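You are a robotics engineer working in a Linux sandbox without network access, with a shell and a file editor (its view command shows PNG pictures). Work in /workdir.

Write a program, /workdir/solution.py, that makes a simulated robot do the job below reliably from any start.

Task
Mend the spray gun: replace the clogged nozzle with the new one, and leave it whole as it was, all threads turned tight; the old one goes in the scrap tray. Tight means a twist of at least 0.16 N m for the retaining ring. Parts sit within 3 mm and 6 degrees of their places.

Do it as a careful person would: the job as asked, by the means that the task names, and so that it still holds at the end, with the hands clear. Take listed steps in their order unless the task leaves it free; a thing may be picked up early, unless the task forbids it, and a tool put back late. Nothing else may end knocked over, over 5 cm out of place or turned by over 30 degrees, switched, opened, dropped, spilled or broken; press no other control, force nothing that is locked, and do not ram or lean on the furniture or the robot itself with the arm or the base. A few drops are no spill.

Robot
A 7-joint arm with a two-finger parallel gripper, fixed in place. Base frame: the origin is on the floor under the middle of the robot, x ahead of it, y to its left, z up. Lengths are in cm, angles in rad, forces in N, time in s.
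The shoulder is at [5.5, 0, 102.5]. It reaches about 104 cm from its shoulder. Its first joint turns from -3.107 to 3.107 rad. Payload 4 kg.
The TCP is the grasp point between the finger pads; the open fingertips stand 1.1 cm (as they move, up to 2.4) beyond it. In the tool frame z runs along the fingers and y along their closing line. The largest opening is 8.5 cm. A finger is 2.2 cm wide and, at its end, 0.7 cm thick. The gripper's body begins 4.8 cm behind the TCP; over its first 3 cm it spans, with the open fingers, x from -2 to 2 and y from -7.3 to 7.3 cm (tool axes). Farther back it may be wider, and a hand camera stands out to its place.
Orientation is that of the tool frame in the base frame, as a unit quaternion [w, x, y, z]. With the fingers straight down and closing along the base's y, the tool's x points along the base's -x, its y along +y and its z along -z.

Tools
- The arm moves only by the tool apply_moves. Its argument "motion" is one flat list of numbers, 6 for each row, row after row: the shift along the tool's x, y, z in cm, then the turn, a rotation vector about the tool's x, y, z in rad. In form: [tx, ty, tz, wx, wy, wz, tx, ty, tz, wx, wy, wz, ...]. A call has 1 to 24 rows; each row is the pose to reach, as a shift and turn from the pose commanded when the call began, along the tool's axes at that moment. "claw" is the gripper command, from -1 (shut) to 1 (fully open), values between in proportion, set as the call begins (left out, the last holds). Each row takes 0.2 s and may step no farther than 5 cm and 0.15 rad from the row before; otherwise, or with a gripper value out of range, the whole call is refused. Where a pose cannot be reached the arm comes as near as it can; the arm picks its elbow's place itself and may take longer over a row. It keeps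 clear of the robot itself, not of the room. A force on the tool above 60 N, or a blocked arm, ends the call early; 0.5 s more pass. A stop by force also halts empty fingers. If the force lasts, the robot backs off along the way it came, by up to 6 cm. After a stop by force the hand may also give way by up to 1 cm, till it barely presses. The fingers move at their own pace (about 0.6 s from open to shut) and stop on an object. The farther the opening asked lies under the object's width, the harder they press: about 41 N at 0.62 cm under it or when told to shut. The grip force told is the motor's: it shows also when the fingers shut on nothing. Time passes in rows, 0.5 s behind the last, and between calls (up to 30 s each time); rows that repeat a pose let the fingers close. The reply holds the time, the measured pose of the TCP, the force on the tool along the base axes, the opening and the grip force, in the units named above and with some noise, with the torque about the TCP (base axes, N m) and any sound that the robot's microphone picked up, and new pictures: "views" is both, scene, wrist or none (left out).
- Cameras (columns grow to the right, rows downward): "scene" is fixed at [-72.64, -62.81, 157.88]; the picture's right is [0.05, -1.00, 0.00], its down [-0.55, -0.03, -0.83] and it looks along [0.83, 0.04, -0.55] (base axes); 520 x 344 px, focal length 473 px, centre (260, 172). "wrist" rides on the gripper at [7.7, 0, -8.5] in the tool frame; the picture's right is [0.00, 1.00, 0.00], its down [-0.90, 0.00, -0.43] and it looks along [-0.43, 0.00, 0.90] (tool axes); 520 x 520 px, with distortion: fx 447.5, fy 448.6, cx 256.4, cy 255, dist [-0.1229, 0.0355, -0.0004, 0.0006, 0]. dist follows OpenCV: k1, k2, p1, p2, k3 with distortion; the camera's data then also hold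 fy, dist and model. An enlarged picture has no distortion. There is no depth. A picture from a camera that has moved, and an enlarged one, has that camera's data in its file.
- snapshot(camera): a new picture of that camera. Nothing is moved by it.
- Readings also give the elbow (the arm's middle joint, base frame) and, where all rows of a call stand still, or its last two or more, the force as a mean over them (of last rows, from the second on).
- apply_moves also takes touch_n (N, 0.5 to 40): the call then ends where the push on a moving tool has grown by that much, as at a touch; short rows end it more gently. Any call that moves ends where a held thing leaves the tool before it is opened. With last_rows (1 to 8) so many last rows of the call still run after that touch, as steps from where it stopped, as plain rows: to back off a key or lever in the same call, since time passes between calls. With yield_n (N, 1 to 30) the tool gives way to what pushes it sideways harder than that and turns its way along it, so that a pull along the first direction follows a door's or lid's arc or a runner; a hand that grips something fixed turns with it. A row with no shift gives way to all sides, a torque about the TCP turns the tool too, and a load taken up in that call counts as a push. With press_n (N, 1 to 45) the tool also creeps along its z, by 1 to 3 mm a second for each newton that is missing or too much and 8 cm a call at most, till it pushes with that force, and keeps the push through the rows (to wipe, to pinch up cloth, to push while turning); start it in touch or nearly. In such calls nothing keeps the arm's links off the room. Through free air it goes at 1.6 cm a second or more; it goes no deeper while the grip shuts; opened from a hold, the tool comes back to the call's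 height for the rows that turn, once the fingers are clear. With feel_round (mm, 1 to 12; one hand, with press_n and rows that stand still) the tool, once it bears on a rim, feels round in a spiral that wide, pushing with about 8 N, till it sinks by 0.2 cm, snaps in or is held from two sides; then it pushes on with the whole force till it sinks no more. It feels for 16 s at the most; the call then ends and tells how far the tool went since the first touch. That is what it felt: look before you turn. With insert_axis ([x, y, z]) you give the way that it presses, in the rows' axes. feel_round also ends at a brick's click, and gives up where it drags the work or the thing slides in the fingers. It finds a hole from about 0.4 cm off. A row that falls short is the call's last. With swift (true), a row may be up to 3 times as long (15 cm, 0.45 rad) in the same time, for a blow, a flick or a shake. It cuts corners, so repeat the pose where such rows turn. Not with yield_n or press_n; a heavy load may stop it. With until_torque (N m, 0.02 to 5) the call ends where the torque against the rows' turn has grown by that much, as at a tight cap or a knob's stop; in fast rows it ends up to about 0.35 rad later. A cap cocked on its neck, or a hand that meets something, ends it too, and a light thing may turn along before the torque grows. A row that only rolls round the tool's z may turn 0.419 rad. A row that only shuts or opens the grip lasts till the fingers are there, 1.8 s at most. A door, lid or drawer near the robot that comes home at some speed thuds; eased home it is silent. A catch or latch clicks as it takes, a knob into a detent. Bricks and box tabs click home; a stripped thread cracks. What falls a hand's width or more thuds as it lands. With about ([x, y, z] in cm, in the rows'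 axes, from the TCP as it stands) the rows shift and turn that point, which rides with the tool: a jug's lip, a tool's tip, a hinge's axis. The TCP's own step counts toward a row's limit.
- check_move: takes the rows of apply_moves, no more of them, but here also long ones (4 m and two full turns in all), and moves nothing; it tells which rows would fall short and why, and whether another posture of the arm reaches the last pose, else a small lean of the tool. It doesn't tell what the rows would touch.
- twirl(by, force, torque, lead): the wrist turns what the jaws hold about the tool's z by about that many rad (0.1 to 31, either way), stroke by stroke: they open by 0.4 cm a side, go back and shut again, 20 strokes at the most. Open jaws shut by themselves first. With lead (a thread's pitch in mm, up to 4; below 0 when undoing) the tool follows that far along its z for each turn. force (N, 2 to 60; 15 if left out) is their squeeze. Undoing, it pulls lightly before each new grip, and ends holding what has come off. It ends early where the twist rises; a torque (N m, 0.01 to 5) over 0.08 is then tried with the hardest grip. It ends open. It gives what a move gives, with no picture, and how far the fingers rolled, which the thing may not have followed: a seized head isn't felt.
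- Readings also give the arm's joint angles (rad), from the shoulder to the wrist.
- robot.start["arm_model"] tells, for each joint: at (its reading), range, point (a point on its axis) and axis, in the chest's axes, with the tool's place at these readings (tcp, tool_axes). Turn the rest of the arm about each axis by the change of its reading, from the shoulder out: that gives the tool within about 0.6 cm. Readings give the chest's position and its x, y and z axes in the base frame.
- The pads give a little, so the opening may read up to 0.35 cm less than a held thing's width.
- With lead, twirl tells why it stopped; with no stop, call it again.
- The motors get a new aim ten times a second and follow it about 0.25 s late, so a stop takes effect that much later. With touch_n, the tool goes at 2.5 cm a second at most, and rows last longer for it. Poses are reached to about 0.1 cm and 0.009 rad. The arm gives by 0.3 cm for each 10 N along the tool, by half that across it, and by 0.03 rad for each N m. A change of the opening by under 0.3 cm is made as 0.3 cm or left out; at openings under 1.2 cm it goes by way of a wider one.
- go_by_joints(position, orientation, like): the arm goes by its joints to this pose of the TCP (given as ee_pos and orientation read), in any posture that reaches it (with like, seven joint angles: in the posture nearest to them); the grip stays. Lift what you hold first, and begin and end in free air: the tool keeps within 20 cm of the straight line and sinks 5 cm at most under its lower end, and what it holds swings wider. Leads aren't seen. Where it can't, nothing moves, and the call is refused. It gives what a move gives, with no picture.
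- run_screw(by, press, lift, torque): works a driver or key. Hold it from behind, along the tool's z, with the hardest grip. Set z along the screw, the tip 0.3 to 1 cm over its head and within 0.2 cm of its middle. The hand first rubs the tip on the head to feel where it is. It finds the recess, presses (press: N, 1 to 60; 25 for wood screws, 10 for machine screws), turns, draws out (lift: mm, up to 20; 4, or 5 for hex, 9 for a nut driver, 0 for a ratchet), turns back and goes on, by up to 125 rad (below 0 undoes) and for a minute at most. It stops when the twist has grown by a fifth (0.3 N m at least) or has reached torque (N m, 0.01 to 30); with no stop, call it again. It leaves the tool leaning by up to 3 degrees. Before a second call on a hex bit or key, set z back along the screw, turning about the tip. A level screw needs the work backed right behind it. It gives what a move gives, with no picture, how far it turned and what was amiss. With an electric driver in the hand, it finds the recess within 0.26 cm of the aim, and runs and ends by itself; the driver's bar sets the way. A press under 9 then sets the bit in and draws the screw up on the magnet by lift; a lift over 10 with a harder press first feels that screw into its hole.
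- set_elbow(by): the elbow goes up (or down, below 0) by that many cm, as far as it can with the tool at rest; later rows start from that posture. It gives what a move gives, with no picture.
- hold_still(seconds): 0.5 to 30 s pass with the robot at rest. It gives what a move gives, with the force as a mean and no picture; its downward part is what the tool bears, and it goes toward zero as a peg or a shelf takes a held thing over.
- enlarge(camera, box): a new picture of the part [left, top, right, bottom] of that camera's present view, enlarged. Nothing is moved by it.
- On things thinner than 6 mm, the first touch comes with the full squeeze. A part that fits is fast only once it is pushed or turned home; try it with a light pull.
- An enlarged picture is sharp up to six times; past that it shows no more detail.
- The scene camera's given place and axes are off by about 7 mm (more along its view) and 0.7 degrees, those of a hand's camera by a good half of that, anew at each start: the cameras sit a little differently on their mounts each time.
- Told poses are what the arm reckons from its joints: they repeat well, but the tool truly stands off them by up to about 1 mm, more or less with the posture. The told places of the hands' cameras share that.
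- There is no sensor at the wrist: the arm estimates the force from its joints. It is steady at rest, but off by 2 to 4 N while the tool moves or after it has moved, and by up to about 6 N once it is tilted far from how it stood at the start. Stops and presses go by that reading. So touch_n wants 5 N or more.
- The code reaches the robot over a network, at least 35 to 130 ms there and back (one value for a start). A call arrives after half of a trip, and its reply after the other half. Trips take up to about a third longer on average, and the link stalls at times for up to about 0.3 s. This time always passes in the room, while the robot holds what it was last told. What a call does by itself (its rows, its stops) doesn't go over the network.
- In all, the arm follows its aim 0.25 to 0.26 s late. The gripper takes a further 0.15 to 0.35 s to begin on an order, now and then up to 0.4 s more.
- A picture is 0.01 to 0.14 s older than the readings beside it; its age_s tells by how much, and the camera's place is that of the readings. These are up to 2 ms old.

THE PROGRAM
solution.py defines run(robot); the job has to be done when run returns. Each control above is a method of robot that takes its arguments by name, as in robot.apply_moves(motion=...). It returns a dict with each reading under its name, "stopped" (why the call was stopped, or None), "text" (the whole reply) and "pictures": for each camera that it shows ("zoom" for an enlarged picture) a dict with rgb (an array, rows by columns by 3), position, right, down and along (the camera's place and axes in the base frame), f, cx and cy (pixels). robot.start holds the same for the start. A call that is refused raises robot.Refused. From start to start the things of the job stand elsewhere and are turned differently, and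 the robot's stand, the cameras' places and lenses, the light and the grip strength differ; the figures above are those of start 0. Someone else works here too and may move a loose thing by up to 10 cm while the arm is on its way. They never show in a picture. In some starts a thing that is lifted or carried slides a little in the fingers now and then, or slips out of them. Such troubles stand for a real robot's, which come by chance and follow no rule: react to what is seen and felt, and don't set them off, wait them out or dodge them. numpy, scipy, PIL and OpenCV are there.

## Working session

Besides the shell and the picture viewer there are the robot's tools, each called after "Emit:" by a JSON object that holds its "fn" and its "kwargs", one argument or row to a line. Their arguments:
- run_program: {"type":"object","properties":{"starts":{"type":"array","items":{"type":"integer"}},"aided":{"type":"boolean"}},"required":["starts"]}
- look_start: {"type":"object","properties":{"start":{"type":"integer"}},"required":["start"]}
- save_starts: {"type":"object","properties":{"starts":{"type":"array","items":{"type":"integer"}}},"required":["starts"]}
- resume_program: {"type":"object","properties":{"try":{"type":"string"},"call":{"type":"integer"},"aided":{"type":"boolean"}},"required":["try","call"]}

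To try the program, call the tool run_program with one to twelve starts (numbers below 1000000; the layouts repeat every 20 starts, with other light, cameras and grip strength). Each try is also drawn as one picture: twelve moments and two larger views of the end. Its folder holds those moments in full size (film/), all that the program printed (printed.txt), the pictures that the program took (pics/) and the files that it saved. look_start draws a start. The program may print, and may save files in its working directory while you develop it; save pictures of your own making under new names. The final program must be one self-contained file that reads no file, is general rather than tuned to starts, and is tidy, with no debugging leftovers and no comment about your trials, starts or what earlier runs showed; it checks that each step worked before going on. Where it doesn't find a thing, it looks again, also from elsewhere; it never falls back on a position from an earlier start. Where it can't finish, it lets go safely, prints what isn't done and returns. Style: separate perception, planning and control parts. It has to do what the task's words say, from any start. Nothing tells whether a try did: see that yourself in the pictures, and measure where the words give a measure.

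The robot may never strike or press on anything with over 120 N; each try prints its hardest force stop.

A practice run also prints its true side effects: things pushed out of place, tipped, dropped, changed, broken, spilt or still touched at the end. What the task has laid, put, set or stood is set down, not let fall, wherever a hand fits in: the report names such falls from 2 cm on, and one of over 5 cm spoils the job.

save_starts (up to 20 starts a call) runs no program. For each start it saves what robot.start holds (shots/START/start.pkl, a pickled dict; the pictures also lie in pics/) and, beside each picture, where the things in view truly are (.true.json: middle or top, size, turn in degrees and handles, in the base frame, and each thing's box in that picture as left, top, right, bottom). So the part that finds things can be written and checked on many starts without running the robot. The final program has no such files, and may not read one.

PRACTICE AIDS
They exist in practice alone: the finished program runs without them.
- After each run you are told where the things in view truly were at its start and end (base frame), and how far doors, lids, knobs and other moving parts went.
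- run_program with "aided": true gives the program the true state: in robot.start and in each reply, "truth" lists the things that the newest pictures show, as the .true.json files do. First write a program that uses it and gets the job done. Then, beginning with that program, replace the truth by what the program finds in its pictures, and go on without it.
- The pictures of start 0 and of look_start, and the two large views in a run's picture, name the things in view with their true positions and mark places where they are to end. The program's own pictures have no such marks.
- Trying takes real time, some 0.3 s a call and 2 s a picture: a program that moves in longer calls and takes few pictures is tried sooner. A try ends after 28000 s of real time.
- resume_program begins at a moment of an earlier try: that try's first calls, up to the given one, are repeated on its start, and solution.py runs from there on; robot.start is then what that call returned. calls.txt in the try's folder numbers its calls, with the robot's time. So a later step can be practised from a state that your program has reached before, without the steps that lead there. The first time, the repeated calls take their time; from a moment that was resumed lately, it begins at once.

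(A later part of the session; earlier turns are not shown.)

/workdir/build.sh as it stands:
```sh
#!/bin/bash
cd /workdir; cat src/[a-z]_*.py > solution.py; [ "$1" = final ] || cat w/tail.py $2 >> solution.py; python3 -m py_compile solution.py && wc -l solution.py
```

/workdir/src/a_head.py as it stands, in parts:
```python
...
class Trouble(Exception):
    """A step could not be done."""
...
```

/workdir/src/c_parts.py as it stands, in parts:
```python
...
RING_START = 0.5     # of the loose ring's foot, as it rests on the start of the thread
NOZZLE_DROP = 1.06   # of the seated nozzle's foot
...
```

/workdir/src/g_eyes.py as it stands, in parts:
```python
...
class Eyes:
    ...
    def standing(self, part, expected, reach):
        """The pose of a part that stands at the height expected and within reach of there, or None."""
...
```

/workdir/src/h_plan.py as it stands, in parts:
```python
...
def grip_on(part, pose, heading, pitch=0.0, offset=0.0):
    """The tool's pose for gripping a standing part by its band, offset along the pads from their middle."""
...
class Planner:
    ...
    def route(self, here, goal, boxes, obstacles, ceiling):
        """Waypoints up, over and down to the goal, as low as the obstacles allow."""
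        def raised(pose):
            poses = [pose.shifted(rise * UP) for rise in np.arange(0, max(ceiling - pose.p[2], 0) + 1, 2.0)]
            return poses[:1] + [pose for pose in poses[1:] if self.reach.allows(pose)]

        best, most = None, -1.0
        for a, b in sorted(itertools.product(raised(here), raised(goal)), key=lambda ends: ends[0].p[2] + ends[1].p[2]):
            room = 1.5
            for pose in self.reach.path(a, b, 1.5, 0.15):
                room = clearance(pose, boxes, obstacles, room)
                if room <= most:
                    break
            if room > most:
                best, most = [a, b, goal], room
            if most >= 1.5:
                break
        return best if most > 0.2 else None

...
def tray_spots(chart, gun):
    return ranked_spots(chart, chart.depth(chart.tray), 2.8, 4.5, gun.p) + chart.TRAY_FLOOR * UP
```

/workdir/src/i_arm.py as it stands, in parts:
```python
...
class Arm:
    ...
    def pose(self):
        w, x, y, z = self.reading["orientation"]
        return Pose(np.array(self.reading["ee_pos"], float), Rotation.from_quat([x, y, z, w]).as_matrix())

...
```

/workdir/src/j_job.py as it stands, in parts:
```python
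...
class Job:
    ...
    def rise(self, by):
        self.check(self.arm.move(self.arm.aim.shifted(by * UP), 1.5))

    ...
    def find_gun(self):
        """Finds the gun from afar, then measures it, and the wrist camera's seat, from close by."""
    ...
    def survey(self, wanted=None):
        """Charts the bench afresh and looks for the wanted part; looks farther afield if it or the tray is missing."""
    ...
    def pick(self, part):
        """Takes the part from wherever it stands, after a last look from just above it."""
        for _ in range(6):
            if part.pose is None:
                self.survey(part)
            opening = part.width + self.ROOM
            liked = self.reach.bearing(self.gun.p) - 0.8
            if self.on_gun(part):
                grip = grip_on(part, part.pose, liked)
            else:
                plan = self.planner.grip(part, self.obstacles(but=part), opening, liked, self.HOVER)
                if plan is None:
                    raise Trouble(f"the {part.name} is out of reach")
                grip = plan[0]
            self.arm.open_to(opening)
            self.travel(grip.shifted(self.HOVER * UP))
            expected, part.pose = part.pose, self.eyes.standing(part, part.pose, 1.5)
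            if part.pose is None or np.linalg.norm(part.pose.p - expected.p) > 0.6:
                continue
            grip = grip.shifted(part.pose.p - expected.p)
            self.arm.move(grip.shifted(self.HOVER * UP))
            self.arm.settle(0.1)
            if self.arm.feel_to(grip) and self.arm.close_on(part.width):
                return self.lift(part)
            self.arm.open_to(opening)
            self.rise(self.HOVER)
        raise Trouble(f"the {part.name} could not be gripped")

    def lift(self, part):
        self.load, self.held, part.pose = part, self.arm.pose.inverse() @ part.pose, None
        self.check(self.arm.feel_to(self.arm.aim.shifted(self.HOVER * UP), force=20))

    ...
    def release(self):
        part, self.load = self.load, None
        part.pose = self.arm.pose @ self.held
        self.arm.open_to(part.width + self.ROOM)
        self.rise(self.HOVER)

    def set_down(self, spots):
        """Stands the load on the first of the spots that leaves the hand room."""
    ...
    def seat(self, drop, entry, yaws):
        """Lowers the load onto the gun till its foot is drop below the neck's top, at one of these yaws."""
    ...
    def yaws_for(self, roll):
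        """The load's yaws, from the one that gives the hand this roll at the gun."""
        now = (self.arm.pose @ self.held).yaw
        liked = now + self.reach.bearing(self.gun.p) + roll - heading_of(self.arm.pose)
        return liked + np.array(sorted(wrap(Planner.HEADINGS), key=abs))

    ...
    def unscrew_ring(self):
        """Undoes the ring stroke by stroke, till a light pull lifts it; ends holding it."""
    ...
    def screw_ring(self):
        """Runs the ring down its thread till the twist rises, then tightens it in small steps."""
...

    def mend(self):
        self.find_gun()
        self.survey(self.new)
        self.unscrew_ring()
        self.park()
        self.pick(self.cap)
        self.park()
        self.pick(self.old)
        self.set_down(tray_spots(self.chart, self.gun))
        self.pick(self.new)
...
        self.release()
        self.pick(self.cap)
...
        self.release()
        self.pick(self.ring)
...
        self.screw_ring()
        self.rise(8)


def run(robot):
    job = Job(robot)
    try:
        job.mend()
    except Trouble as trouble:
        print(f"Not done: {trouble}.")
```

Emit:
{"fn": "run_program", "kwargs": {
  "starts": [0,2,3,7,17,19],
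  "aided": true
}}

```text
start 0: the program ran to its end; ended at 209 s after 107 calls; force stops 0; side effects: gn clogged is still touched; picture: runs/013_start0/film.png
truly, at the start (base frame, cm): new nozzle middle [39.1, -49.7, 75.7], turned 118.0 degrees; air cap middle [30.4, -61.5, 84.4], turned -135.0 degrees; retaining ring middle [30.4, -61.5, 82.5], turned -135.0 degrees; scrap tray top [17.7, -74.2, 74.4], turned -135.0 degrees
truly, at the end (base frame, cm): new nozzle middle [39.1, -49.7, 75.7], turned 118.0 degrees; air cap middle [30.5, -48.5, 75.8], turned -150.0 degrees; retaining ring middle [22.4, -54.6, 74.8], turned -73.0 degrees; clogged nozzle middle [30.3, -61.5, 87.8], turned -133.0 degrees; scrap tray top [17.7, -74.2, 74.4], turned -135.0 degrees; leaflet middle [37.4, -80.5, 87.3], turned -135.0 degrees; scrap tray middle [17.7, -74.2, 75.5], turned -135.0 degrees; masking cap middle [50.8, -31.2, 76.6], turned -135.0 degrees; medium masking plug middle [57.9, -36.8, 76.1], turned -135.0 degrees; large masking plug middle [63.3, -38.5, 76.1], turned -135.0 degrees; medium masking plug middle [61.6, -33.2, 76.1], turned -135.0 degrees
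Not done: there is no room for the clogged nozzle.

start 2: the program ran to its end; ended at 536 s after 323 calls; force stops 0; side effects: none; picture: runs/013_start2/film.png
truly, at the start (base frame, cm): new nozzle middle [34.4, -54.5, 75.7], turned -167.0 degrees; air cap middle [23.3, -54.5, 84.4], turned -135.0 degrees; retaining ring middle [23.3, -54.5, 82.5], turned -135.0 degrees; scrap tray top [10.6, -67.2, 74.4], turned -135.0 degrees; scrap tray middle [10.6, -67.2, 75.5], turned -135.0 degrees; masking cap middle [43.8, -24.1, 76.6], turned -135.0 degrees
truly, at the end (base frame, cm): new nozzle middle [23.4, -54.4, 83.2], turned -146.0 degrees; air cap middle [23.3, -54.5, 84.4], turned -135.0 degrees; retaining ring middle [23.3, -54.5, 82.5], turned 139.0 degrees; clogged nozzle middle [12.3, -65.6, 76.1], turned -115.0 degrees; scrap tray top [10.6, -67.2, 74.4], turned -135.0 degrees; leaflet middle [37.1, -72.4, 87.3], turned -137.0 degrees; scrap tray middle [10.6, -67.2, 75.5], turned -135.0 degrees; masking cap middle [43.8, -24.1, 76.6], turned -135.0 degrees; medium masking plug middle [50.8, -29.8, 76.1], turned -135.0 degrees; masking cap middle [48.8, -24.1, 76.6], turned -135.0 degrees

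start 3: the program ran to its end; ended at 170 s after 85 calls; force stops 0; side effects: none; picture: runs/013_start3/film.png
truly, at the start (base frame, cm): new nozzle middle [26.1, -33.0, 75.7], turned 165.0 degrees; air cap middle [30.4, -40.3, 84.4], turned -135.0 degrees; retaining ring middle [30.4, -40.3, 82.5], turned -135.0 degrees; scrap tray top [17.7, -53.0, 74.4], turned -135.0 degrees; scrap tray middle [17.7, -53.0, 75.5], turned -135.0 degrees; leaflet middle [39.3, -61.9, 87.3], turned -129.0 degrees
truly, at the end (base frame, cm): new nozzle middle [26.1, -33.0, 75.7], turned 165.0 degrees; air cap middle [30.4, -40.3, 84.4], turned -132.0 degrees; retaining ring middle [36.4, -29.3, 74.8], turned -154.0 degrees; clogged nozzle middle [30.4, -40.3, 83.2], turned -135.0 degrees; scrap tray top [17.7, -53.0, 74.4], turned -135.0 degrees; scrap tray middle [17.7, -53.0, 75.5], turned -135.0 degrees; leaflet middle [39.3, -61.9, 87.3], turned -129.0 degrees
Not done: the air cap slipped out of the fingers.

start 7: the program ran to its end; ended at 453 s after 251 calls; force stops 0; side effects: none; picture: runs/013_start7/film.png
truly, at the start (base frame, cm): new nozzle middle [53.7, -32.6, 75.7], turned -114.0 degrees; air cap middle [33.9, -43.8, 84.4], turned -135.0 degrees; retaining ring middle [33.9, -43.8, 82.5], turned -135.0 degrees; scrap tray top [21.2, -56.6, 74.4], turned -135.0 degrees; scrap tray middle [21.2, -56.6, 75.5], turned -135.0 degrees
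truly, at the end (base frame, cm): new nozzle middle [33.9, -43.9, 83.2], turned -84.0 degrees; air cap middle [33.9, -43.9, 84.4], turned -135.0 degrees; retaining ring middle [33.9, -43.8, 82.5], turned 17.0 degrees; clogged nozzle middle [22.0, -54.9, 76.1], turned -75.0 degrees; scrap tray top [21.2, -56.6, 74.4], turned -135.0 degrees; leaflet middle [56.7, -52.8, 87.3], turned -136.0 degrees; scrap tray middle [21.2, -56.6, 75.5], turned -135.0 degrees; medium masking plug middle [61.4, -19.2, 76.1], turned -135.0 degrees

start 17: the program ran to its end; ended at 425 s after 234 calls; force stops 0; side effects: none; picture: runs/013_start17/film.png
truly, at the start (base frame, cm): new nozzle middle [41.0, -39.2, 75.7], turned 71.0 degrees; air cap middle [30.4, -47.4, 84.4], turned -135.0 degrees; retaining ring middle [30.4, -47.4, 82.5], turned -135.0 degrees; scrap tray top [17.7, -60.1, 74.4], turned -135.0 degrees
truly, at the end (base frame, cm): new nozzle middle [30.4, -47.4, 83.2], turned 12.0 degrees; air cap middle [30.4, -47.4, 84.4], turned -134.0 degrees; retaining ring middle [30.4, -47.4, 82.5], turned 139.0 degrees; clogged nozzle middle [19.3, -58.5, 76.1], turned -135.0 degrees; scrap tray top [17.7, -60.1, 74.4], turned -135.0 degrees; leaflet middle [42.9, -68.0, 87.3], turned -137.0 degrees; scrap tray middle [17.7, -60.1, 75.5], turned -135.0 degrees

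start 19: the program ran to its end; ended at 273 s after 143 calls; force stops 0; side effects: none; picture: runs/013_start19/film.png
truly, at the start (base frame, cm): new nozzle middle [20.1, -72.1, 75.7], turned 146.0 degrees; air cap middle [23.3, -54.5, 84.4], turned -135.0 degrees; retaining ring middle [23.3, -54.5, 82.5], turned -135.0 degrees; scrap tray top [10.6, -67.2, 74.4], turned -135.0 degrees; masking cap middle [43.8, -24.1, 76.6], turned -135.0 degrees; masking cap middle [48.8, -24.1, 76.6], turned -135.0 degrees; masking cap middle [48.9, -19.0, 76.6], turned -135.0 degrees; medium masking plug middle [50.8, -29.8, 76.1], turned -135.0 degrees; medium masking plug middle [54.5, -26.1, 76.1], turned -135.0 degrees; large masking plug middle [56.2, -31.5, 76.1], turned -135.0 degrees; leaflet middle [46.6, -61.7, 87.3], turned -139.0 degrees
truly, at the end (base frame, cm): new nozzle middle [23.3, -54.5, 83.2], turned 97.0 degrees; air cap middle [29.3, -44.5, 75.8], turned 180.0 degrees; retaining ring middle [15.3, -47.5, 74.8], turned 23.0 degrees; clogged nozzle middle [12.2, -65.4, 76.1], turned -154.0 degrees; scrap tray top [10.6, -67.2, 74.4], turned -135.0 degrees; leaflet middle [46.6, -61.7, 87.3], turned -139.0 degrees; masking cap middle [43.8, -24.1, 76.6], turned -135.0 degrees; medium masking plug middle [50.8, -29.8, 76.1], turned -135.0 degrees; masking cap middle [48.8, -24.1, 76.6], turned -135.0 degrees; scrap tray middle [10.6, -67.2, 75.5], turned -135.0 degrees; large masking plug middle [56.2, -31.5, 76.1], turned -135.0 degrees; medium masking plug middle [54.5, -26.1, 76.1], turned -135.0 degrees; masking cap middle [48.9, -19.0, 76.6], turned -135.0 degrees
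Not done: the air cap slipped out of the fingers.
```

```bash
cd /workdir; for s in 3 19; do grep -v "truth" runs/013_start$s/trace.txt | tail -7 | cut -c1-330; echo; done; for s in 0 2 3 7 17 19; do echo == $s; grep -E "HELD|LOWER" runs/013_start$s/trace.txt | sed 's/ p=.*change//' | tr -s ' ' | tr '\n' ';'; echo; grep FIT runs/013_start$s/trace.txt | awk '{printf "%s%s ", substr($2,3,1),$3}'; echo; done
```

```text
80 t= pick/standing/zoom enlarge  {'camera': 'wrist', 'box': [153, 158, 368, 374]} None None 0 None None  [('2.38 times; it has an f, cx and cy of its own', '')]
     FIT ['CAP'] 0.89 p=[30.36, -40.32, 82.57] axis=[0.001, 0.003, 1.0] yaw=45.1
81 t=162.2 pick apply_moves 2  [30.29, -40.22, 90.3] [0.1, -0.1, 0.7] 0.09 4.07 0.1  
82 t=163.2 pick apply_moves 2  [30.4, -40.26, 90.28] [-0.3, -0.2, 0.8] 0.1 4.07 0.1  
83 t=166.0 pick apply_moves 11 {'touch_n': 7.0} [30.33, -40.28, 85.74] [-0.5, 1.0, 2.0] 0.19 4.07 0.0  
84 t=167.7 pick apply_moves 1 {'claw': -0.54} [30.34, -40.29, 85.75] [-0.6, 0.9, 2.1] 0.18 2.63 38.7  
85 t=170.2 pick/lift apply_moves 11 {'touch_n': 20} [30.31, -40.29, 90.19] [0.1, 1.4, 0.1] -0.06 1.91 0.0 stopped in row 10: the held thing left the tool; the commanded pose is now the measured one [('stopped in row 10', 'the held thing left the tool; the commanded pose is now the measured one')]

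138 t=265.2 pick/travel apply_moves 9  [29.39, -44.49, 81.72] [1.7, 1.7, -0.7] 0.0 4.04 0.0  
139 t= pick/standing/zoom enlarge  {'camera': 'wrist', 'box': [145, 163, 364, 383]} None None 0 None None  [('2.33 times; it has an f, cx and cy of its own', '')]
     FIT ['CAP'] 0.86 p=[29.4, -44.51, 74.0] axis=[-0.002, 0.0, 1.0] yaw=0.8
140 t=266.8 pick apply_moves 2  [29.38, -44.5, 81.72] [1.8, 1.7, -0.8] 0.0 4.04 0.0  
141 t=269.6 pick apply_moves 11 {'touch_n': 7.0} [29.47, -44.54, 77.11] [-0.2, -0.1, -1.0] -0.06 4.04 0.0  
142 t=271.6 pick apply_moves 1 {'claw': -0.54} [29.46, -44.54, 77.14] [0.6, 0.0, -0.8] -0.1 2.6 28.9  
143 t=273.2 pick/lift apply_moves 11 {'touch_n': 20} [29.4, -44.48, 79.83] [0.5, 0.5, -0.7] -0.15 1.52 0.1 stopped in row 7: the held thing left the tool; the commanded pose is now the measured one [('stopped in row 7', 'the held thing left the tool; the commanded pose is now the measured one')]

== 0
 HELD retaining ring [-0.14, 0.07, -0.0] 0.6 -0.0; LOWER retaining ring 0.12; HELD air cap [0.02, 0.06, 0.29] 1.0 5.5; LOWER air cap 0.06;
H0.71 H0.77 H0.73 H0.74 H0.76 H0.75 H0.73 H0.7 N0.88 R0.76 C0.89 C0.91 N0.81 
== 2
 HELD retaining ring [0.01, -0.04, -0.08] 0.4 -0.0; LOWER retaining ring 0.14; HELD air cap [0.03, 0.07, -0.05] 0.4 -0.2; LOWER air cap 0.07; HELD clogged nozzle [-0.1, 0.04, 0.13] 0.5 -0.0; LOWER clogged nozzle -0.12; HELD new nozzle [0.09, -0.11, -0.17] 1.2 0.0; LOWER new nozzle 0.16; HELD air cap [-0.04, 0.06, -0.01] 0.5 -1.5; LOWER air cap 0.05; HELD retaining ring [0.04, -0.06, -0.03] 0.3 -0.0; LOWER retaining ring 1.54; HELD retaining ring [0.09, -0.02, -0.01] 5.5 0.0; LOWER retaining ring 0.09;
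H0.76 H0.73 H0.72 H0.73 H0.72 H0.74 H0.71 H0.68 N0.72 R0.8 C0.88 C0.88 N0.79 N0.75 N0.72 N0.76 C0.85 C0.88 R0.73 R0.77 R0.78 
== 3
 HELD retaining ring [-0.01, 0.05, 0.23] 0.3 -0.0; LOWER retaining ring 0.1;
H0.69 H0.76 H0.74 H0.74 H0.78 H0.75 H0.72 H0.7 N0.87 R0.75 C0.89 
== 7
 HELD retaining ring [0.11, -0.06, 0.04] 0.4 -0.0; LOWER retaining ring 0.05; HELD air cap [-0.0, -0.0, -0.03] 0.3 -0.2; LOWER air cap 0.04; HELD clogged nozzle [0.02, -0.02, 0.01] 1.3 0.0; LOWER clogged nozzle -0.02; HELD new nozzle [0.08, 0.0, -0.02] 1.3 0.0; LOWER new nozzle -0.05; HELD air cap [0.05, -0.01, -0.03] 0.1 0.2; LOWER air cap 0.01; HELD retaining ring [-0.02, -0.06, -0.06] 0.4 -0.0; LOWER retaining ring 0.04;
H0.74 H0.77 H0.74 H0.75 H0.76 H0.78 H0.74 H0.72 N0.62 R0.81 C0.89 C0.9 N0.84 N0.86 N0.76 N0.83 C0.85 C0.85 R0.08 R0.3 R0.74 R0.76 R0.83 
== 17
 HELD retaining ring [-0.11, 0.02, -0.01] 0.4 0.0; LOWER retaining ring 0.03; HELD air cap [-0.02, 0.06, -0.05] 0.6 -0.1; LOWER air cap 0.04; HELD clogged nozzle [-0.08, 0.02, 0.08] 0.9 -0.0; LOWER clogged nozzle -0.12; HELD new nozzle [0.03, 0.14, -0.01] 0.3 0.0; LOWER new nozzle -0.02; HELD air cap [0.02, 0.05, -0.01] 0.6 -0.7; LOWER air cap 0.01; HELD retaining ring [-0.08, -0.02, -0.03] 0.4 -0.0; LOWER retaining ring 0.06;
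H0.72 H0.8 H0.73 H0.77 H0.75 H0.75 H0.35 H0.73 N0.83 R0.77 C0.91 C0.89 N0.82 N0.79 N0.86 N0.83 C0.88 C0.89 R0.78 R0.78 
== 19
 HELD retaining ring [0.05, 0.03, 0.29] 0.3 -0.0; LOWER retaining ring 0.02; HELD air cap [-0.05, -0.08, -0.04] 0.5 -0.3; LOWER air cap 0.08; HELD clogged nozzle [0.08, 0.08, 0.66] 0.7 -0.0; HELD clogged nozzle [-0.0, -0.03, 0.05] 0.2 -0.0; LOWER clogged nozzle 0.08; HELD new nozzle [-0.08, -0.02, -0.03] 0.7 0.1; LOWER new nozzle -0.03;
H0.69 H0.77 H0.73 H0.77 H0.76 H0.74 H0.7 H0.7 N0.77 R0.81 C0.86 C0.9 N0.78 N0.72 N0.75 N0.88 N0.72 C0.86 
```

```bash
cd /workdir; grep -n "LOWER retaining ring 1.54" runs/013_start2/trace.txt; grep -v "truth" runs/013_start2/trace.txt | grep -B9 -A12 "LOWER retaining ring 1.54" | cut -c1-200; grep GUN runs/013_start*/trace.txt;  grep -v "truth" runs/013_start17/trace.txt | grep -B3 -A3 " 0.35 p=" | cut -c1-200;  grep -v "truth" runs/013_start7/trace.txt | grep -B3 -A22 " 0.08 p=" | cut -c1-170
```

```text
296:     LOWER retaining ring 1.54
159 t=304.1 pick/lift apply_moves 11 {'touch_n': 20} [15.19, -47.32, 81.13] [-0.2, 0.3, 0.4] -0.17 4.51 36.4  
160 t=308.3 seat/hold_over/travel apply_moves 16  [23.22, -54.28, 99.13] [0.6, -0.3, 0.0] -0.04 4.51 37.0  
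161 t=309.9 seat/hold_over/travel apply_moves 5  [23.25, -54.29, 89.07] [0.1, 0.1, 0.0] 0.05 4.51 37.2  
162 t= seat/hold_over/measure_load/in_hand/zoom enlarge  {'camera': 'wrist', 'box': [113, 200, 403, 489]} None None 0 None None  [('1.71 times; it has an f, cx and cy of its own', '')]
     FIT ['RING'] 0.77 p=[23.3, -54.22, 86.58] axis=[-0.005, 0.0, 1.0] yaw=95.6
     HELD retaining ring p=[0.06, -0.04, 2.49] axis=[-0.002, -0.007, -1.0] yaw=-78.2 change [0.04, -0.06, -0.03] 0.3 -0.0
163 t=311.8 seat/hold_over apply_moves 2  [23.24, -54.36, 89.07] [-0.2, -0.4, 0.2] 0.02 4.51 37.0  
164 t=313.2 seat/lower apply_moves 4 {'touch_n': 7.0} [23.24, -54.34, 87.88] [1.0, 1.6, 0.6] 0.05 4.51 37.3  
165 t=315.7 seat/lower apply_moves 11 {'touch_n': 7.0} [23.26, -54.35, 86.12] [1.2, -0.2, 0.3] 0.25 4.51 36.4 stopped in row 9: the force on the tool changed by as much as was asked; the commanded pos
     LOWER retaining ring 1.54
166 t=316.9 seat/rise apply_moves 3  [23.26, -54.35, 89.13] [-0.7, -0.2, 1.5] 0.17 4.51 36.8  
167 t=318.1 seat/hold_over/travel apply_moves 3  [23.31, -54.35, 93.15] [0.7, 0.7, -1.0] -0.12 4.51 37.1  
168 t=319.4 seat/hold_over/travel apply_moves 3  [23.27, -54.38, 89.12] [-1.0, -1.6, 1.4] 0.11 4.51 37.0  
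169 t= seat/hold_over/measure_load/in_hand/zoom enlarge  {'camera': 'wrist', 'box': [111, 199, 401, 489]} None None 0 None None  [('1.71 times; it has an f, cx and cy of its own', '')]
     FIT ['RING'] 0.78 p=[23.37, -54.25, 86.64] axis=[-0.087, -0.037, 0.996] yaw=95.8
     HELD retaining ring p=[0.14, -0.06, 2.48] axis=[-0.098, -0.004, -0.995] yaw=-78.2 change [0.09, -0.02, -0.01] 5.5 0.0
170 t=321.1 seat/hold_over apply_moves 2  [23.38, -54.32, 89.15] [-1.6, -0.6, 0.8] -0.09 4.51 36.4  
171 t=322.6 seat/lower apply_moves 4 {'touch_n': 7.0} [23.4, -54.35, 87.92] [-0.9, 1.5, -0.5] 0.01 4.51 37.5  
172 t=325.4 seat/lower apply_moves 11 {'touch_n': 7.0} [23.34, -54.38, 84.96] [0.5, 0.2, -0.6] 0.19 4.51 36.7  
173 t=328.0 seat/lower apply_moves 12 {'touch_n': 7.0} [23.38, -54.33, 84.66] [1.9, -0.8, 0.5] 0.07 4.51 37.5 stopped in row 10: the force on the tool changed by as much as was asked; the commanded po
     LOWER retaining ring 0.09
174 t=329.2 screw_ring/grip_ring apply_moves 1 {'claw': 0.38} [23.37, -54.33, 84.66] [1.5, -0.6, 0.3] 0.08 5.89 0.0  
runs/013_start0/trace.txt:     GUN p=[30.35, -61.47, 82.6] axis=[0.0, -0.001, 1.0] yaw=45.1 mount [ 0.28 -0.4   0.53]
runs/013_start17/trace.txt:     GUN p=[30.32, -47.35, 82.52] axis=[-0.0, -0.0, 1.0] yaw=45.0 mount [0.11 0.21 0.32]
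runs/013_start19/trace.txt:     GUN p=[23.33, -54.5, 82.57] axis=[-0.001, -0.001, 1.0] yaw=44.9 mount [ 0.1   0.03 -0.16]
runs/013_start2/trace.txt:     GUN p=[23.29, -54.28, 82.59] axis=[-0.0, -0.002, 1.0] yaw=44.8 mount [-0.11 -0.   -0.01]
runs/013_start3/trace.txt:     GUN p=[30.37, -40.28, 82.55] axis=[0.0, -0.0, 1.0] yaw=45.5 mount [-0.26  0.26 -0.41]
runs/013_start7/trace.txt:     GUN p=[33.98, -43.86, 82.69] axis=[0.001, -0.0, 1.0] yaw=44.9 mount [-0.3   0.04  0.28]
     FIT ['HEAD'] 0.75 p=[30.26, -47.72, 82.7] axis=[-0.002, 0.002, 1.0] yaw=44.8
16 t=30.3 find_gun/travel apply_moves 15  [28.43, -46.57, 90.61] [-3.0, -2.1, -0.3] 0.15 8.51 0.1  
17 t= find_gun/sight_head/zoom enlarge  {'camera': 'wrist', 'box': [144, 154, 362, 372]} None None 0 None None  [('2.35 times; it has an f, cx and cy of its own', '')]
     FIT ['HEAD'] 0.35 p=[29.34, -47.16, 83.06] axis=[-0.003, 0.001, 1.0] yaw=41.0
18 t=33.1 find_gun/travel apply_moves 6  [30.7, -47.44, 89.51] [-3.5, 0.1, 1.1] 0.14 8.51 0.0  
19 t= find_gun/sight_head/zoom enlarge  {'camera': 'wrist', 'box': [135, 163, 373, 400]} None None 0 None None  [('2.14 times; it has an f, cx and cy of its own', '')]
     FIT ['HEAD'] 0.73 p=[29.95, -47.44, 82.73] axis=[-0.001, 0.001, 1.0] yaw=45.9
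155 t=285.2 pick/travel apply_moves 2  [33.96, -43.87, 92.37] [0.6, 0.4, -1.2] -0.07 5.89 0.0  
156 t=288.4 pick/travel apply_moves 13  [26.09, -36.39, 81.42] [2.0, -0.2, -1.0] -0.17 5.89 0.1  
157 t= pick/standing/zoom enlarge  {'camera': 'wrist', 'box': [146, 174, 386, 414]} None None 0 None None  [('2.11 times; it has an f, cx and cy of its own', '')]
     FIT ['RING'] 0.08 p=[24.9, -37.78, 74.14] axis=[0.0, 0.0, 1.0] yaw=-119.8
158 t=290.0 pick/survey apply_moves 1 {'claw': 1.0} [26.09, -36.4, 81.41] [1.8, -0.2, -1.1] -0.18 8.51 0.1  
159 t=292.6 pick/survey/travel apply_moves 10  [41.59, -31.65, 102.1] [0.5, 0.7, -1.3] -0.08 8.51 0.0  
160 t= pick/survey/look snapshot  {'camera': 'wrist'} None None 0 None None  [('taken', '')]
161 t= pick/survey/spot/standing/zoom enlarge  {'camera': 'wrist', 'box': [412, 8, 520, 116]} None None 0 None None  [('4.20 times; it has an f, cx and cy of its own', ''
     FIT ['RING'] 0.3 p=[41.67, -59.58, 74.1] axis=[-0.006, 0.002, 1.0] yaw=0.0
162 t=294.9 pick/survey/travel apply_moves 6  [31.63, -41.54, 102.12] [1.5, 0.9, -0.7] -0.12 8.51 0.1  
163 t= pick/survey/look snapshot  {'camera': 'wrist'} None None 0 None None  [('taken', '')]
164 t= pick/survey/spot/standing/zoom enlarge  {'camera': 'wrist', 'box': [277, 368, 385, 476]} None None 0 None None  [('4.49 times; it has an f, cx and cy of its own', 
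     FIT ['RING'] 0.74 p=[19.34, -37.89, 74.11] axis=[0.005, 0.001, 1.0] yaw=-0.0
165 t=297.2 pick/survey/travel apply_moves 6  [21.7, -51.36, 102.08] [1.8, 1.6, -1.0] -0.14 8.51 0.1  
166 t= pick/survey/look snapshot  {'camera': 'wrist'} None None 0 None None  [('taken', '')]
167 t=299.0 pick apply_moves 1 {'claw': 0.38} [21.7, -51.36, 102.08] [1.6, 1.4, -1.1] -0.13 5.83 0.1  
168 t=301.6 pick/travel apply_moves 10  [19.49, -38.05, 81.25] [-0.3, 0.2, -0.2] -0.01 5.83 0.1  
169 t= pick/standing/zoom enlarge  {'camera': 'wrist', 'box': [139, 129, 391, 381]} None None 0 None None  [('2.02 times; it has an f, cx and cy of its own', '')]
     FIT ['RING'] 0.76 p=[19.58, -38.03, 74.11] axis=[0.004, -0.001, 1.0] yaw=-0.0
170 t=303.0 pick apply_moves 2  [19.71, -38.16, 81.27] [0.0, 0.8, -0.2] -0.13 5.83 0.1  
171 t=305.8 pick apply_moves 11 {'touch_n': 7.0} [19.77, -38.13, 76.73] [0.2, -0.2, -0.3] -0.18 5.83 0.0  
172 t=307.6 pick apply_moves 1 {'claw': -0.12} [19.74, -38.15, 76.77] [0.8, -0.5, 0.1] -0.11 4.36 18.1  
173 t=310.4 pick/lift apply_moves 11 {'touch_n': 20} [19.75, -38.21, 81.29] [1.3, 0.0, -2.1] -0.19 4.36 18.4  
174 t=313.8 seat/hold_over/travel apply_moves 13  [34.17, -43.72, 95.38] [0.5, 1.7, -1.5] -0.07 4.36 17.9  
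175 t=315.2 seat/hold_over/travel apply_moves 4  [34.08, -43.65, 89.37] [0.2, 0.9, -0.7] -0.09 4.36 17.4  
176 t= seat/hold_over/measure_load/in_hand/zoom enlarge  {'camera': 'wrist', 'box': [123, 194, 416, 488]} None None 0 None None  [('1.69 times; it has an f, cx and cy of 
```

```bash
cd /workdir; python3 - <<'E'
s=open('src/j_job.py').read()
a=s.index("    def mend(self):"); b=s.index("def run(robot)")
s=s[:a]+'''    def carry(self, part, deliver, take=None):
        for _ in range(4):
            try:
                (take or self.pick)(part)
                return deliver()
            except Slipped as slip:
                print(slip, self.arm.reading["ee_pos"], np.round(self.arm.pose.p - self.lifted_at, 1), round(self.arm.reading["time"] - self.t0, 1))
                self.load, take = None, None
                part.pose = self.lifted_from
        raise Trouble("slips")

    def mend(self):
        self.find_gun()
        self.survey(self.new)
        self.carry(self.ring, self.park, lambda part: self.unscrew_ring())
        self.carry(self.cap, self.park)
        self.carry(self.old, lambda: self.set_down(tray_spots(self.chart, self.gun)))
        self.carry(self.new, lambda: (self.seat(NOZZLE_DROP, 1.5, self.yaws_for(-0.8)), self.release()))
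        self.carry(self.cap, lambda: (self.seat(0.0, 2.9, [self.gun.yaw, self.gun.yaw + np.pi]), self.release()))
        self.eyes.standing(self.cap, self.cap.pose, 0.5)
        self.carry(self.ring, lambda: self.seat(RING_START, 3.3, self.yaws_for(self.STROKE / 2)))
        self.screw_ring()
        self.rise(8)


'''+s[b:]
s=s.replace("        self.load, self.held, part.pose = part,","        self.lifted_from, self.lifted_at, self.t0 = part.pose, self.arm.pose.p, self.arm.reading['time']\n        self.load, self.held, part.pose = part,")
s=s.replace("grip = grip_on(part, part.pose, liked)","grip = grip_on(part, part.pose, liked, 0.2 * (part is self.old))")
open('src/j_job.py','w').write(s)
s=open('src/h_plan.py').read()
s=s.replace("key=lambda ends: ends[0].p[2] + ends[1].p[2]):","key=lambda ends: sorted((end.p[2] for end in ends), reverse=True)):")
open('src/h_plan.py','w').write(s)
E
./build.sh
```

```text
1293 solution.py
```

Emit:
{"fn": "run_program", "kwargs": {
  "starts": [4,5,6,8,9,10,11,12,13,14,15,16],
  "aided": true
}}

```text
start 4: the program ran to its end; ended at 535 s after 285 calls; force stops 0; side effects: none; picture: runs/014_start4/film.png
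truly, at the start (base frame, cm): new nozzle middle [30.5, -51.9, 75.7], turned -157.0 degrees; air cap middle [19.8, -50.9, 84.4], turned -135.0 degrees; retaining ring middle [19.8, -50.9, 82.5], turned -135.0 degrees; scrap tray top [7.1, -63.6, 74.4], turned -135.0 degrees; medium masking plug middle [47.3, -26.2, 76.1], turned -135.0 degrees; masking cap middle [45.3, -20.5, 76.6], turned -135.0 degrees; medium masking plug middle [51.0, -22.6, 76.1], turned -135.0 degrees; large masking plug middle [52.7, -27.9, 76.1], turned -135.0 degrees; masking cap middle [40.2, -20.6, 76.6], turned -135.0 degrees; masking cap middle [45.3, -15.5, 76.6], turned -135.0 degrees; leaflet middle [80.2, -23.6, 87.3], turned -135.0 degrees
truly, at the end (base frame, cm): new nozzle middle [19.8, -51.0, 83.2], turned -106.0 degrees; air cap middle [19.8, -50.9, 84.4], turned -136.0 degrees; retaining ring middle [19.8, -50.9, 82.5], turned 140.0 degrees; clogged nozzle middle [8.9, -62.0, 76.1], turned -125.0 degrees; scrap tray top [7.1, -63.6, 74.4], turned -135.0 degrees; leaflet middle [36.4, -68.1, 87.3], turned -135.0 degrees; scrap tray middle [7.1, -63.6, 75.5], turned -135.0 degrees; masking cap middle [40.2, -20.6, 76.6], turned -135.0 degrees; medium masking plug middle [47.3, -26.2, 76.1], turned -135.0 degrees; masking cap middle [45.3, -20.5, 76.6], turned -135.0 degrees

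start 5: the program ran to its end; ended at 590 s after 387 calls; force stops 0; side effects: none; picture: runs/014_start5/film.png
truly, at the start (base frame, cm): new nozzle middle [40.7, -35.0, 75.7], turned -88.0 degrees; air cap middle [33.9, -50.9, 84.4], turned -135.0 degrees; retaining ring middle [33.9, -50.9, 82.5], turned -135.0 degrees; scrap tray top [21.2, -63.6, 74.4], turned -135.0 degrees; masking cap middle [54.4, -20.6, 76.6], turned -135.0 degrees; leaflet middle [51.9, -59.8, 87.3], turned -136.0 degrees; masking cap middle [59.4, -20.5, 76.6], turned -135.0 degrees; medium masking plug middle [61.4, -26.2, 76.1], turned -135.0 degrees; masking cap middle [59.5, -15.5, 76.6], turned -135.0 degrees
truly, at the end (base frame, cm): new nozzle middle [33.9, -50.9, 83.2], turned -88.0 degrees; air cap middle [33.9, -51.0, 84.4], turned -135.0 degrees; retaining ring middle [33.9, -50.9, 82.5], turned -43.0 degrees; clogged nozzle middle [23.0, -62.9, 76.1], turned -105.0 degrees; scrap tray top [21.2, -63.6, 74.4], turned -135.0 degrees; leaflet middle [51.9, -59.8, 87.3], turned -136.0 degrees; scrap tray middle [21.2, -63.6, 75.5], turned -135.0 degrees; masking cap middle [54.4, -20.6, 76.6], turned -135.0 degrees; medium masking plug middle [61.4, -26.2, 76.1], turned -135.0 degrees; masking cap middle [59.4, -20.5, 76.6], turned -135.0 degrees

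start 6: the program ran to its end; ended at 333 s after 184 calls; force stops 0; side effects: gn ring is still touched; picture: runs/014_start6/film.png
truly, at the start (base frame, cm): new nozzle middle [18.4, -51.1, 75.7], turned 53.0 degrees; air cap middle [33.9, -50.9, 84.4], turned -135.0 degrees; retaining ring middle [33.9, -50.9, 82.5], turned -135.0 degrees; scrap tray top [21.2, -63.6, 74.4], turned -135.0 degrees; leaflet middle [49.4, -61.3, 87.3], turned -139.0 degrees; masking cap middle [54.4, -20.6, 76.6], turned -135.0 degrees; scrap tray middle [21.2, -63.6, 75.5], turned -135.0 degrees; masking cap middle [59.4, -20.5, 76.6], turned -135.0 degrees; medium masking plug middle [61.4, -26.2, 76.1], turned -135.0 degrees
truly, at the end (base frame, cm): new nozzle middle [33.9, -50.9, 83.2], turned 49.0 degrees; air cap middle [34.0, -50.8, 84.4], turned -131.0 degrees; retaining ring middle [34.1, -50.7, 87.5], turned 138.0 degrees; clogged nozzle middle [22.9, -61.9, 76.1], turned -165.0 degrees; scrap tray top [21.2, -63.6, 74.4], turned -135.0 degrees; leaflet middle [49.4, -61.3, 87.3], turned -139.0 degrees; scrap tray middle [21.2, -63.6, 75.5], turned -135.0 degrees
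Not done: the retaining ring does not go home.

start 8: the program ran to its end; ended at 543 s after 356 calls; force stops 0; side effects: none; picture: runs/014_start8/film.png
truly, at the start (base frame, cm): new nozzle middle [16.8, -49.4, 75.7], turned -32.0 degrees; air cap middle [26.9, -50.9, 84.4], turned -135.0 degrees; retaining ring middle [26.9, -50.9, 82.5], turned -135.0 degrees; scrap tray top [14.1, -63.6, 74.4], turned -135.0 degrees
truly, at the end (base frame, cm): new nozzle middle [26.8, -51.0, 83.2], turned 27.0 degrees; air cap middle [26.9, -50.9, 84.4], turned 45.0 degrees; retaining ring middle [26.9, -50.9, 82.5], turned 134.0 degrees; clogged nozzle middle [15.9, -62.0, 76.1], turned -154.0 degrees; scrap tray top [14.1, -63.7, 74.4], turned -135.0 degrees; leaflet middle [32.2, -72.7, 87.3], turned -138.0 degrees; scrap tray middle [14.1, -63.7, 75.5], turned -135.0 degrees; masking cap middle [47.3, -20.6, 76.6], turned -135.0 degrees; medium masking plug middle [54.4, -26.2, 76.1], turned -135.0 degrees; masking cap middle [52.3, -20.5, 76.6], turned -135.0 degrees

start 9: the program ran to its end; ended at 424 s after 220 calls; force stops 0; side effects: none; picture: runs/014_start9/film.png
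truly, at the start (base frame, cm): new nozzle middle [20.5, -43.2, 75.7], turned 173.0 degrees; air cap middle [26.9, -50.9, 84.4], turned -135.0 degrees; retaining ring middle [26.9, -50.9, 82.5], turned -135.0 degrees; scrap tray top [14.1, -63.6, 74.4], turned -135.0 degrees; masking cap middle [47.3, -20.6, 76.6], turned -135.0 degrees; medium masking plug middle [54.4, -26.2, 76.1], turned -135.0 degrees; leaflet middle [41.5, -69.6, 87.3], turned -135.0 degrees; scrap tray middle [14.1, -63.6, 75.5], turned -135.0 degrees; large masking plug middle [59.7, -27.9, 76.1], turned -135.0 degrees; medium masking plug middle [58.0, -22.6, 76.1], turned -135.0 degrees
truly, at the end (base frame, cm): new nozzle middle [26.8, -51.0, 83.2], turned 142.0 degrees; air cap middle [26.9, -51.0, 84.4], turned -134.0 degrees; retaining ring middle [26.9, -50.9, 82.5], turned 35.0 degrees; clogged nozzle middle [15.9, -62.1, 76.1], turned -154.0 degrees; scrap tray top [14.1, -63.6, 74.4], turned -135.0 degrees; leaflet middle [41.5, -69.6, 87.3], turned -135.0 degrees; scrap tray middle [14.1, -63.6, 75.5], turned -135.0 degrees; masking cap middle [47.3, -20.6, 76.6], turned -135.0 degrees; medium masking plug middle [54.4, -26.2, 76.1], turned -135.0 degrees; masking cap middle [52.3, -20.5, 76.6], turned -135.0 degrees
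the clogged nozzle slipped out of the fingers [26.87, -50.47, 88.51] [-0.1  0.1  3.2] 1.9

start 10: the program ran to its end; ended at 468 s after 264 calls; force stops 0; side effects: none; picture: runs/014_start10/film.png
truly, at the start (base frame, cm): new nozzle middle [17.7, -55.7, 75.7], turned 168.0 degrees; air cap middle [23.3, -61.5, 84.4], turned -135.0 degrees; retaining ring middle [23.3, -61.5, 82.5], turned -135.0 degrees; scrap tray top [10.6, -74.2, 74.4], turned -135.0 degrees; masking cap middle [43.8, -31.2, 76.6], turned -135.0 degrees; masking cap middle [48.8, -31.1, 76.6], turned -135.0 degrees; masking cap middle [48.9, -26.1, 76.6], turned -135.0 degrees; medium masking plug middle [50.8, -36.9, 76.1], turned -135.0 degrees; medium masking plug middle [54.5, -33.2, 76.1], turned -135.0 degrees; large masking plug middle [56.2, -38.5, 76.1], turned -135.0 degrees
truly, at the end (base frame, cm): new nozzle middle [23.3, -61.5, 83.2], turned 98.0 degrees; air cap middle [23.4, -61.5, 84.4], turned -136.0 degrees; retaining ring middle [23.3, -61.5, 82.5], turned 158.0 degrees; clogged nozzle middle [12.3, -72.6, 76.1], turned -146.0 degrees; scrap tray top [10.6, -74.3, 74.4], turned -135.0 degrees; leaflet middle [31.7, -81.3, 87.3], turned -132.0 degrees; scrap tray middle [10.6, -74.3, 75.5], turned -135.0 degrees; masking cap middle [43.8, -31.2, 76.6], turned -135.0 degrees; medium masking plug middle [50.8, -36.9, 76.1], turned -135.0 degrees; masking cap middle [48.8, -31.1, 76.6], turned -135.0 degrees

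start 11: the program ran to its end; ended at 488 s after 279 calls; force stops 0; side effects: none; picture: runs/014_start11/film.png
truly, at the start (base frame, cm): new nozzle middle [36.0, -44.9, 75.7], turned 0.0 degrees; air cap middle [26.9, -43.8, 84.4], turned -135.0 degrees; retaining ring middle [26.9, -43.8, 82.5], turned -135.0 degrees; scrap tray top [14.1, -56.6, 74.4], turned -135.0 degrees; scrap tray middle [14.1, -56.6, 75.5], turned -135.0 degrees
truly, at the end (base frame, cm): new nozzle middle [26.9, -43.9, 83.2], turned 89.0 degrees; air cap middle [26.8, -43.9, 84.4], turned -136.0 degrees; retaining ring middle [26.9, -43.8, 82.5], turned 136.0 degrees; clogged nozzle middle [14.9, -55.9, 76.1], turned -65.0 degrees; scrap tray top [14.1, -56.6, 74.4], turned -135.0 degrees; leaflet middle [42.6, -56.4, 87.3], turned -136.0 degrees; scrap tray middle [14.1, -56.6, 75.5], turned -135.0 degrees

start 12: the program ran to its end; ended at 445 s after 234 calls; force stops 0; side effects: none; picture: runs/014_start12/film.png
truly, at the start (base frame, cm): new nozzle middle [26.9, -39.4, 75.7], turned 135.0 degrees; air cap middle [26.9, -50.9, 84.4], turned -135.0 degrees; retaining ring middle [26.9, -50.9, 82.5], turned -135.0 degrees; scrap tray top [14.1, -63.6, 74.4], turned -135.0 degrees; masking cap middle [47.3, -20.6, 76.6], turned -135.0 degrees; masking cap middle [52.3, -20.5, 76.6], turned -135.0 degrees; medium masking plug middle [54.4, -26.2, 76.1], turned -135.0 degrees; masking cap middle [52.4, -15.5, 76.6], turned -135.0 degrees; medium masking plug middle [58.0, -22.6, 76.1], turned -135.0 degrees; large masking plug middle [59.7, -27.9, 76.1], turned -135.0 degrees; leaflet middle [39.2, -67.2, 87.3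], turned -130.0 degrees
truly, at the end (base frame, cm): new nozzle middle [26.9, -50.9, 83.2], turned 105.0 degrees; air cap middle [26.9, -50.9, 84.4], turned -134.0 degrees; retaining ring middle [26.9, -50.9, 82.5], turned 134.0 degrees; clogged nozzle middle [15.0, -63.0, 76.1], turned -64.0 degrees; scrap tray top [14.1, -63.6, 74.4], turned -135.0 degrees; leaflet middle [39.2, -67.2, 87.3], turned -130.0 degrees; scrap tray middle [14.1, -63.6, 75.5], turned -135.0 degrees; masking cap middle [47.3, -20.6, 76.6], turned -135.0 degrees; medium masking plug middle [54.4, -26.2, 76.1], turned -135.0 degrees; masking cap middle [52.3, -20.5, 76.6], turned -135.0 degrees

start 13: the program ran to its end; ended at 521 s after 280 calls; force stops 0; side effects: none; picture: runs/014_start13/film.png
truly, at the start (base frame, cm): new nozzle middle [27.3, -40.9, 75.7], turned 45.0 degrees; air cap middle [26.9, -58.0, 84.4], turned -135.0 degrees; retaining ring middle [26.9, -58.0, 82.5], turned -135.0 degrees; scrap tray top [14.1, -70.7, 74.4], turned -135.0 degrees; masking cap middle [47.3, -27.7, 76.6], turned -135.0 degrees; masking cap middle [52.3, -27.6, 76.6], turned -135.0 degrees; medium masking plug middle [54.4, -33.3, 76.1], turned -135.0 degrees; masking cap middle [52.4, -22.6, 76.6], turned -135.0 degrees; medium masking plug middle [58.0, -29.6, 76.1], turned -135.0 degrees; large masking plug middle [59.7, -35.0, 76.1], turned -135.0 degrees; leaflet middle [50.0, -65.0, 87.3], turned -130.0 degrees
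truly, at the end (base frame, cm): new nozzle middle [26.8, -58.0, 83.2], turned 34.0 degrees; air cap middle [26.8, -58.0, 84.4], turned -146.0 degrees; retaining ring middle [26.9, -58.0, 82.5], turned 125.0 degrees; clogged nozzle middle [15.7, -68.9, 76.1], turned -155.0 degrees; scrap tray top [14.1, -70.7, 74.4], turned -135.0 degrees; leaflet middle [50.0, -65.0, 87.3], turned -130.0 degrees; scrap tray middle [14.1, -70.7, 75.5], turned -135.0 degrees; masking cap middle [47.3, -27.7, 76.6], turned -135.0 degrees; medium masking plug middle [54.4, -33.3, 76.1], turned -135.0 degrees

start 14: the program ran to its end; ended at 485 s after 273 calls; force stops 0; side effects: none; picture: runs/014_start14/film.png
truly, at the start (base frame, cm): new nozzle middle [31.2, -30.7, 75.7], turned 111.0 degrees; air cap middle [30.4, -47.4, 84.4], turned -135.0 degrees; retaining ring middle [30.4, -47.4, 82.5], turned -135.0 degrees; scrap tray top [17.7, -60.1, 74.4], turned -135.0 degrees; masking cap middle [50.8, -17.1, 76.6], turned -135.0 degrees; masking cap middle [55.9, -17.0, 76.6], turned -135.0 degrees; medium masking plug middle [57.9, -22.7, 76.1], turned -135.0 degrees
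truly, at the end (base frame, cm): new nozzle middle [30.4, -47.4, 83.2], turned 112.0 degrees; air cap middle [30.4, -47.4, 84.4], turned -135.0 degrees; retaining ring middle [30.4, -47.4, 82.5], turned -133.0 degrees; clogged nozzle middle [18.4, -59.4, 76.1], turned -65.0 degrees; scrap tray top [17.7, -60.1, 74.4], turned -135.0 degrees; leaflet middle [43.1, -61.2, 87.3], turned -141.0 degrees; scrap tray middle [17.7, -60.1, 75.5], turned -135.0 degrees

start 15: the program ran to its end; ended at 494 s after 318 calls; force stops 0; side effects: none; picture: runs/014_start15/film.png
truly, at the start (base frame, cm): new nozzle middle [19.8, -27.9, 75.7], turned -87.0 degrees; air cap middle [26.9, -36.8, 84.4], turned -135.0 degrees; retaining ring middle [26.9, -36.8, 82.5], turned -135.0 degrees; clogged nozzle middle [26.9, -36.8, 83.2], turned -135.0 degrees; scrap tray top [14.1, -49.5, 74.4], turned -135.0 degrees; leaflet middle [41.2, -52.4, 87.3], turned -131.0 degrees; scrap tray middle [14.1, -49.5, 75.5], turned -135.0 degrees; masking cap middle [47.3, -6.4, 76.6], turned -135.0 degrees
truly, at the end (base frame, cm): new nozzle middle [26.9, -36.7, 83.2], turned -107.0 degrees; air cap middle [26.9, -36.7, 84.4], turned -134.0 degrees; retaining ring middle [26.9, -36.8, 82.5], turned 41.0 degrees; clogged nozzle middle [15.8, -47.8, 76.1], turned -166.0 degrees; scrap tray top [14.1, -49.5, 74.4], turned -135.0 degrees; leaflet middle [41.2, -52.4, 87.3], turned -131.0 degrees; scrap tray middle [14.1, -49.5, 75.5], turned -135.0 degrees; masking cap middle [47.3, -6.4, 76.6], turned -135.0 degrees; medium masking plug middle [54.4, -12.1, 76.1], turned -135.0 degrees; masking cap middle [52.3, -6.4, 76.6], turned -135.0 degrees

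start 16: the program ran to its end; ended at 489 s after 261 calls; force stops 0; side effects: none; picture: runs/014_start16/film.png
truly, at the start (base frame, cm): new nozzle middle [30.9, -47.1, 75.7], turned 28.0 degrees; air cap middle [23.3, -40.3, 84.4], turned -135.0 degrees; retaining ring middle [23.3, -40.3, 82.5], turned -135.0 degrees; scrap tray top [10.6, -53.0, 74.4], turned -135.0 degrees; leaflet middle [41.4, -54.9, 87.3], turned -134.0 degrees
truly, at the end (base frame, cm): new nozzle middle [23.3, -40.3, 83.2], turned 114.0 degrees; air cap middle [23.3, -40.3, 84.4], turned -135.0 degrees; retaining ring middle [23.3, -40.3, 82.5], turned -137.0 degrees; clogged nozzle middle [12.4, -51.3, 76.1], turned -155.0 degrees; scrap tray top [10.6, -53.0, 74.4], turned -135.0 degrees; leaflet middle [41.4, -54.9, 87.3], turned -134.0 degrees; scrap tray middle [10.6, -53.0, 75.5], turned -135.0 degrees
```

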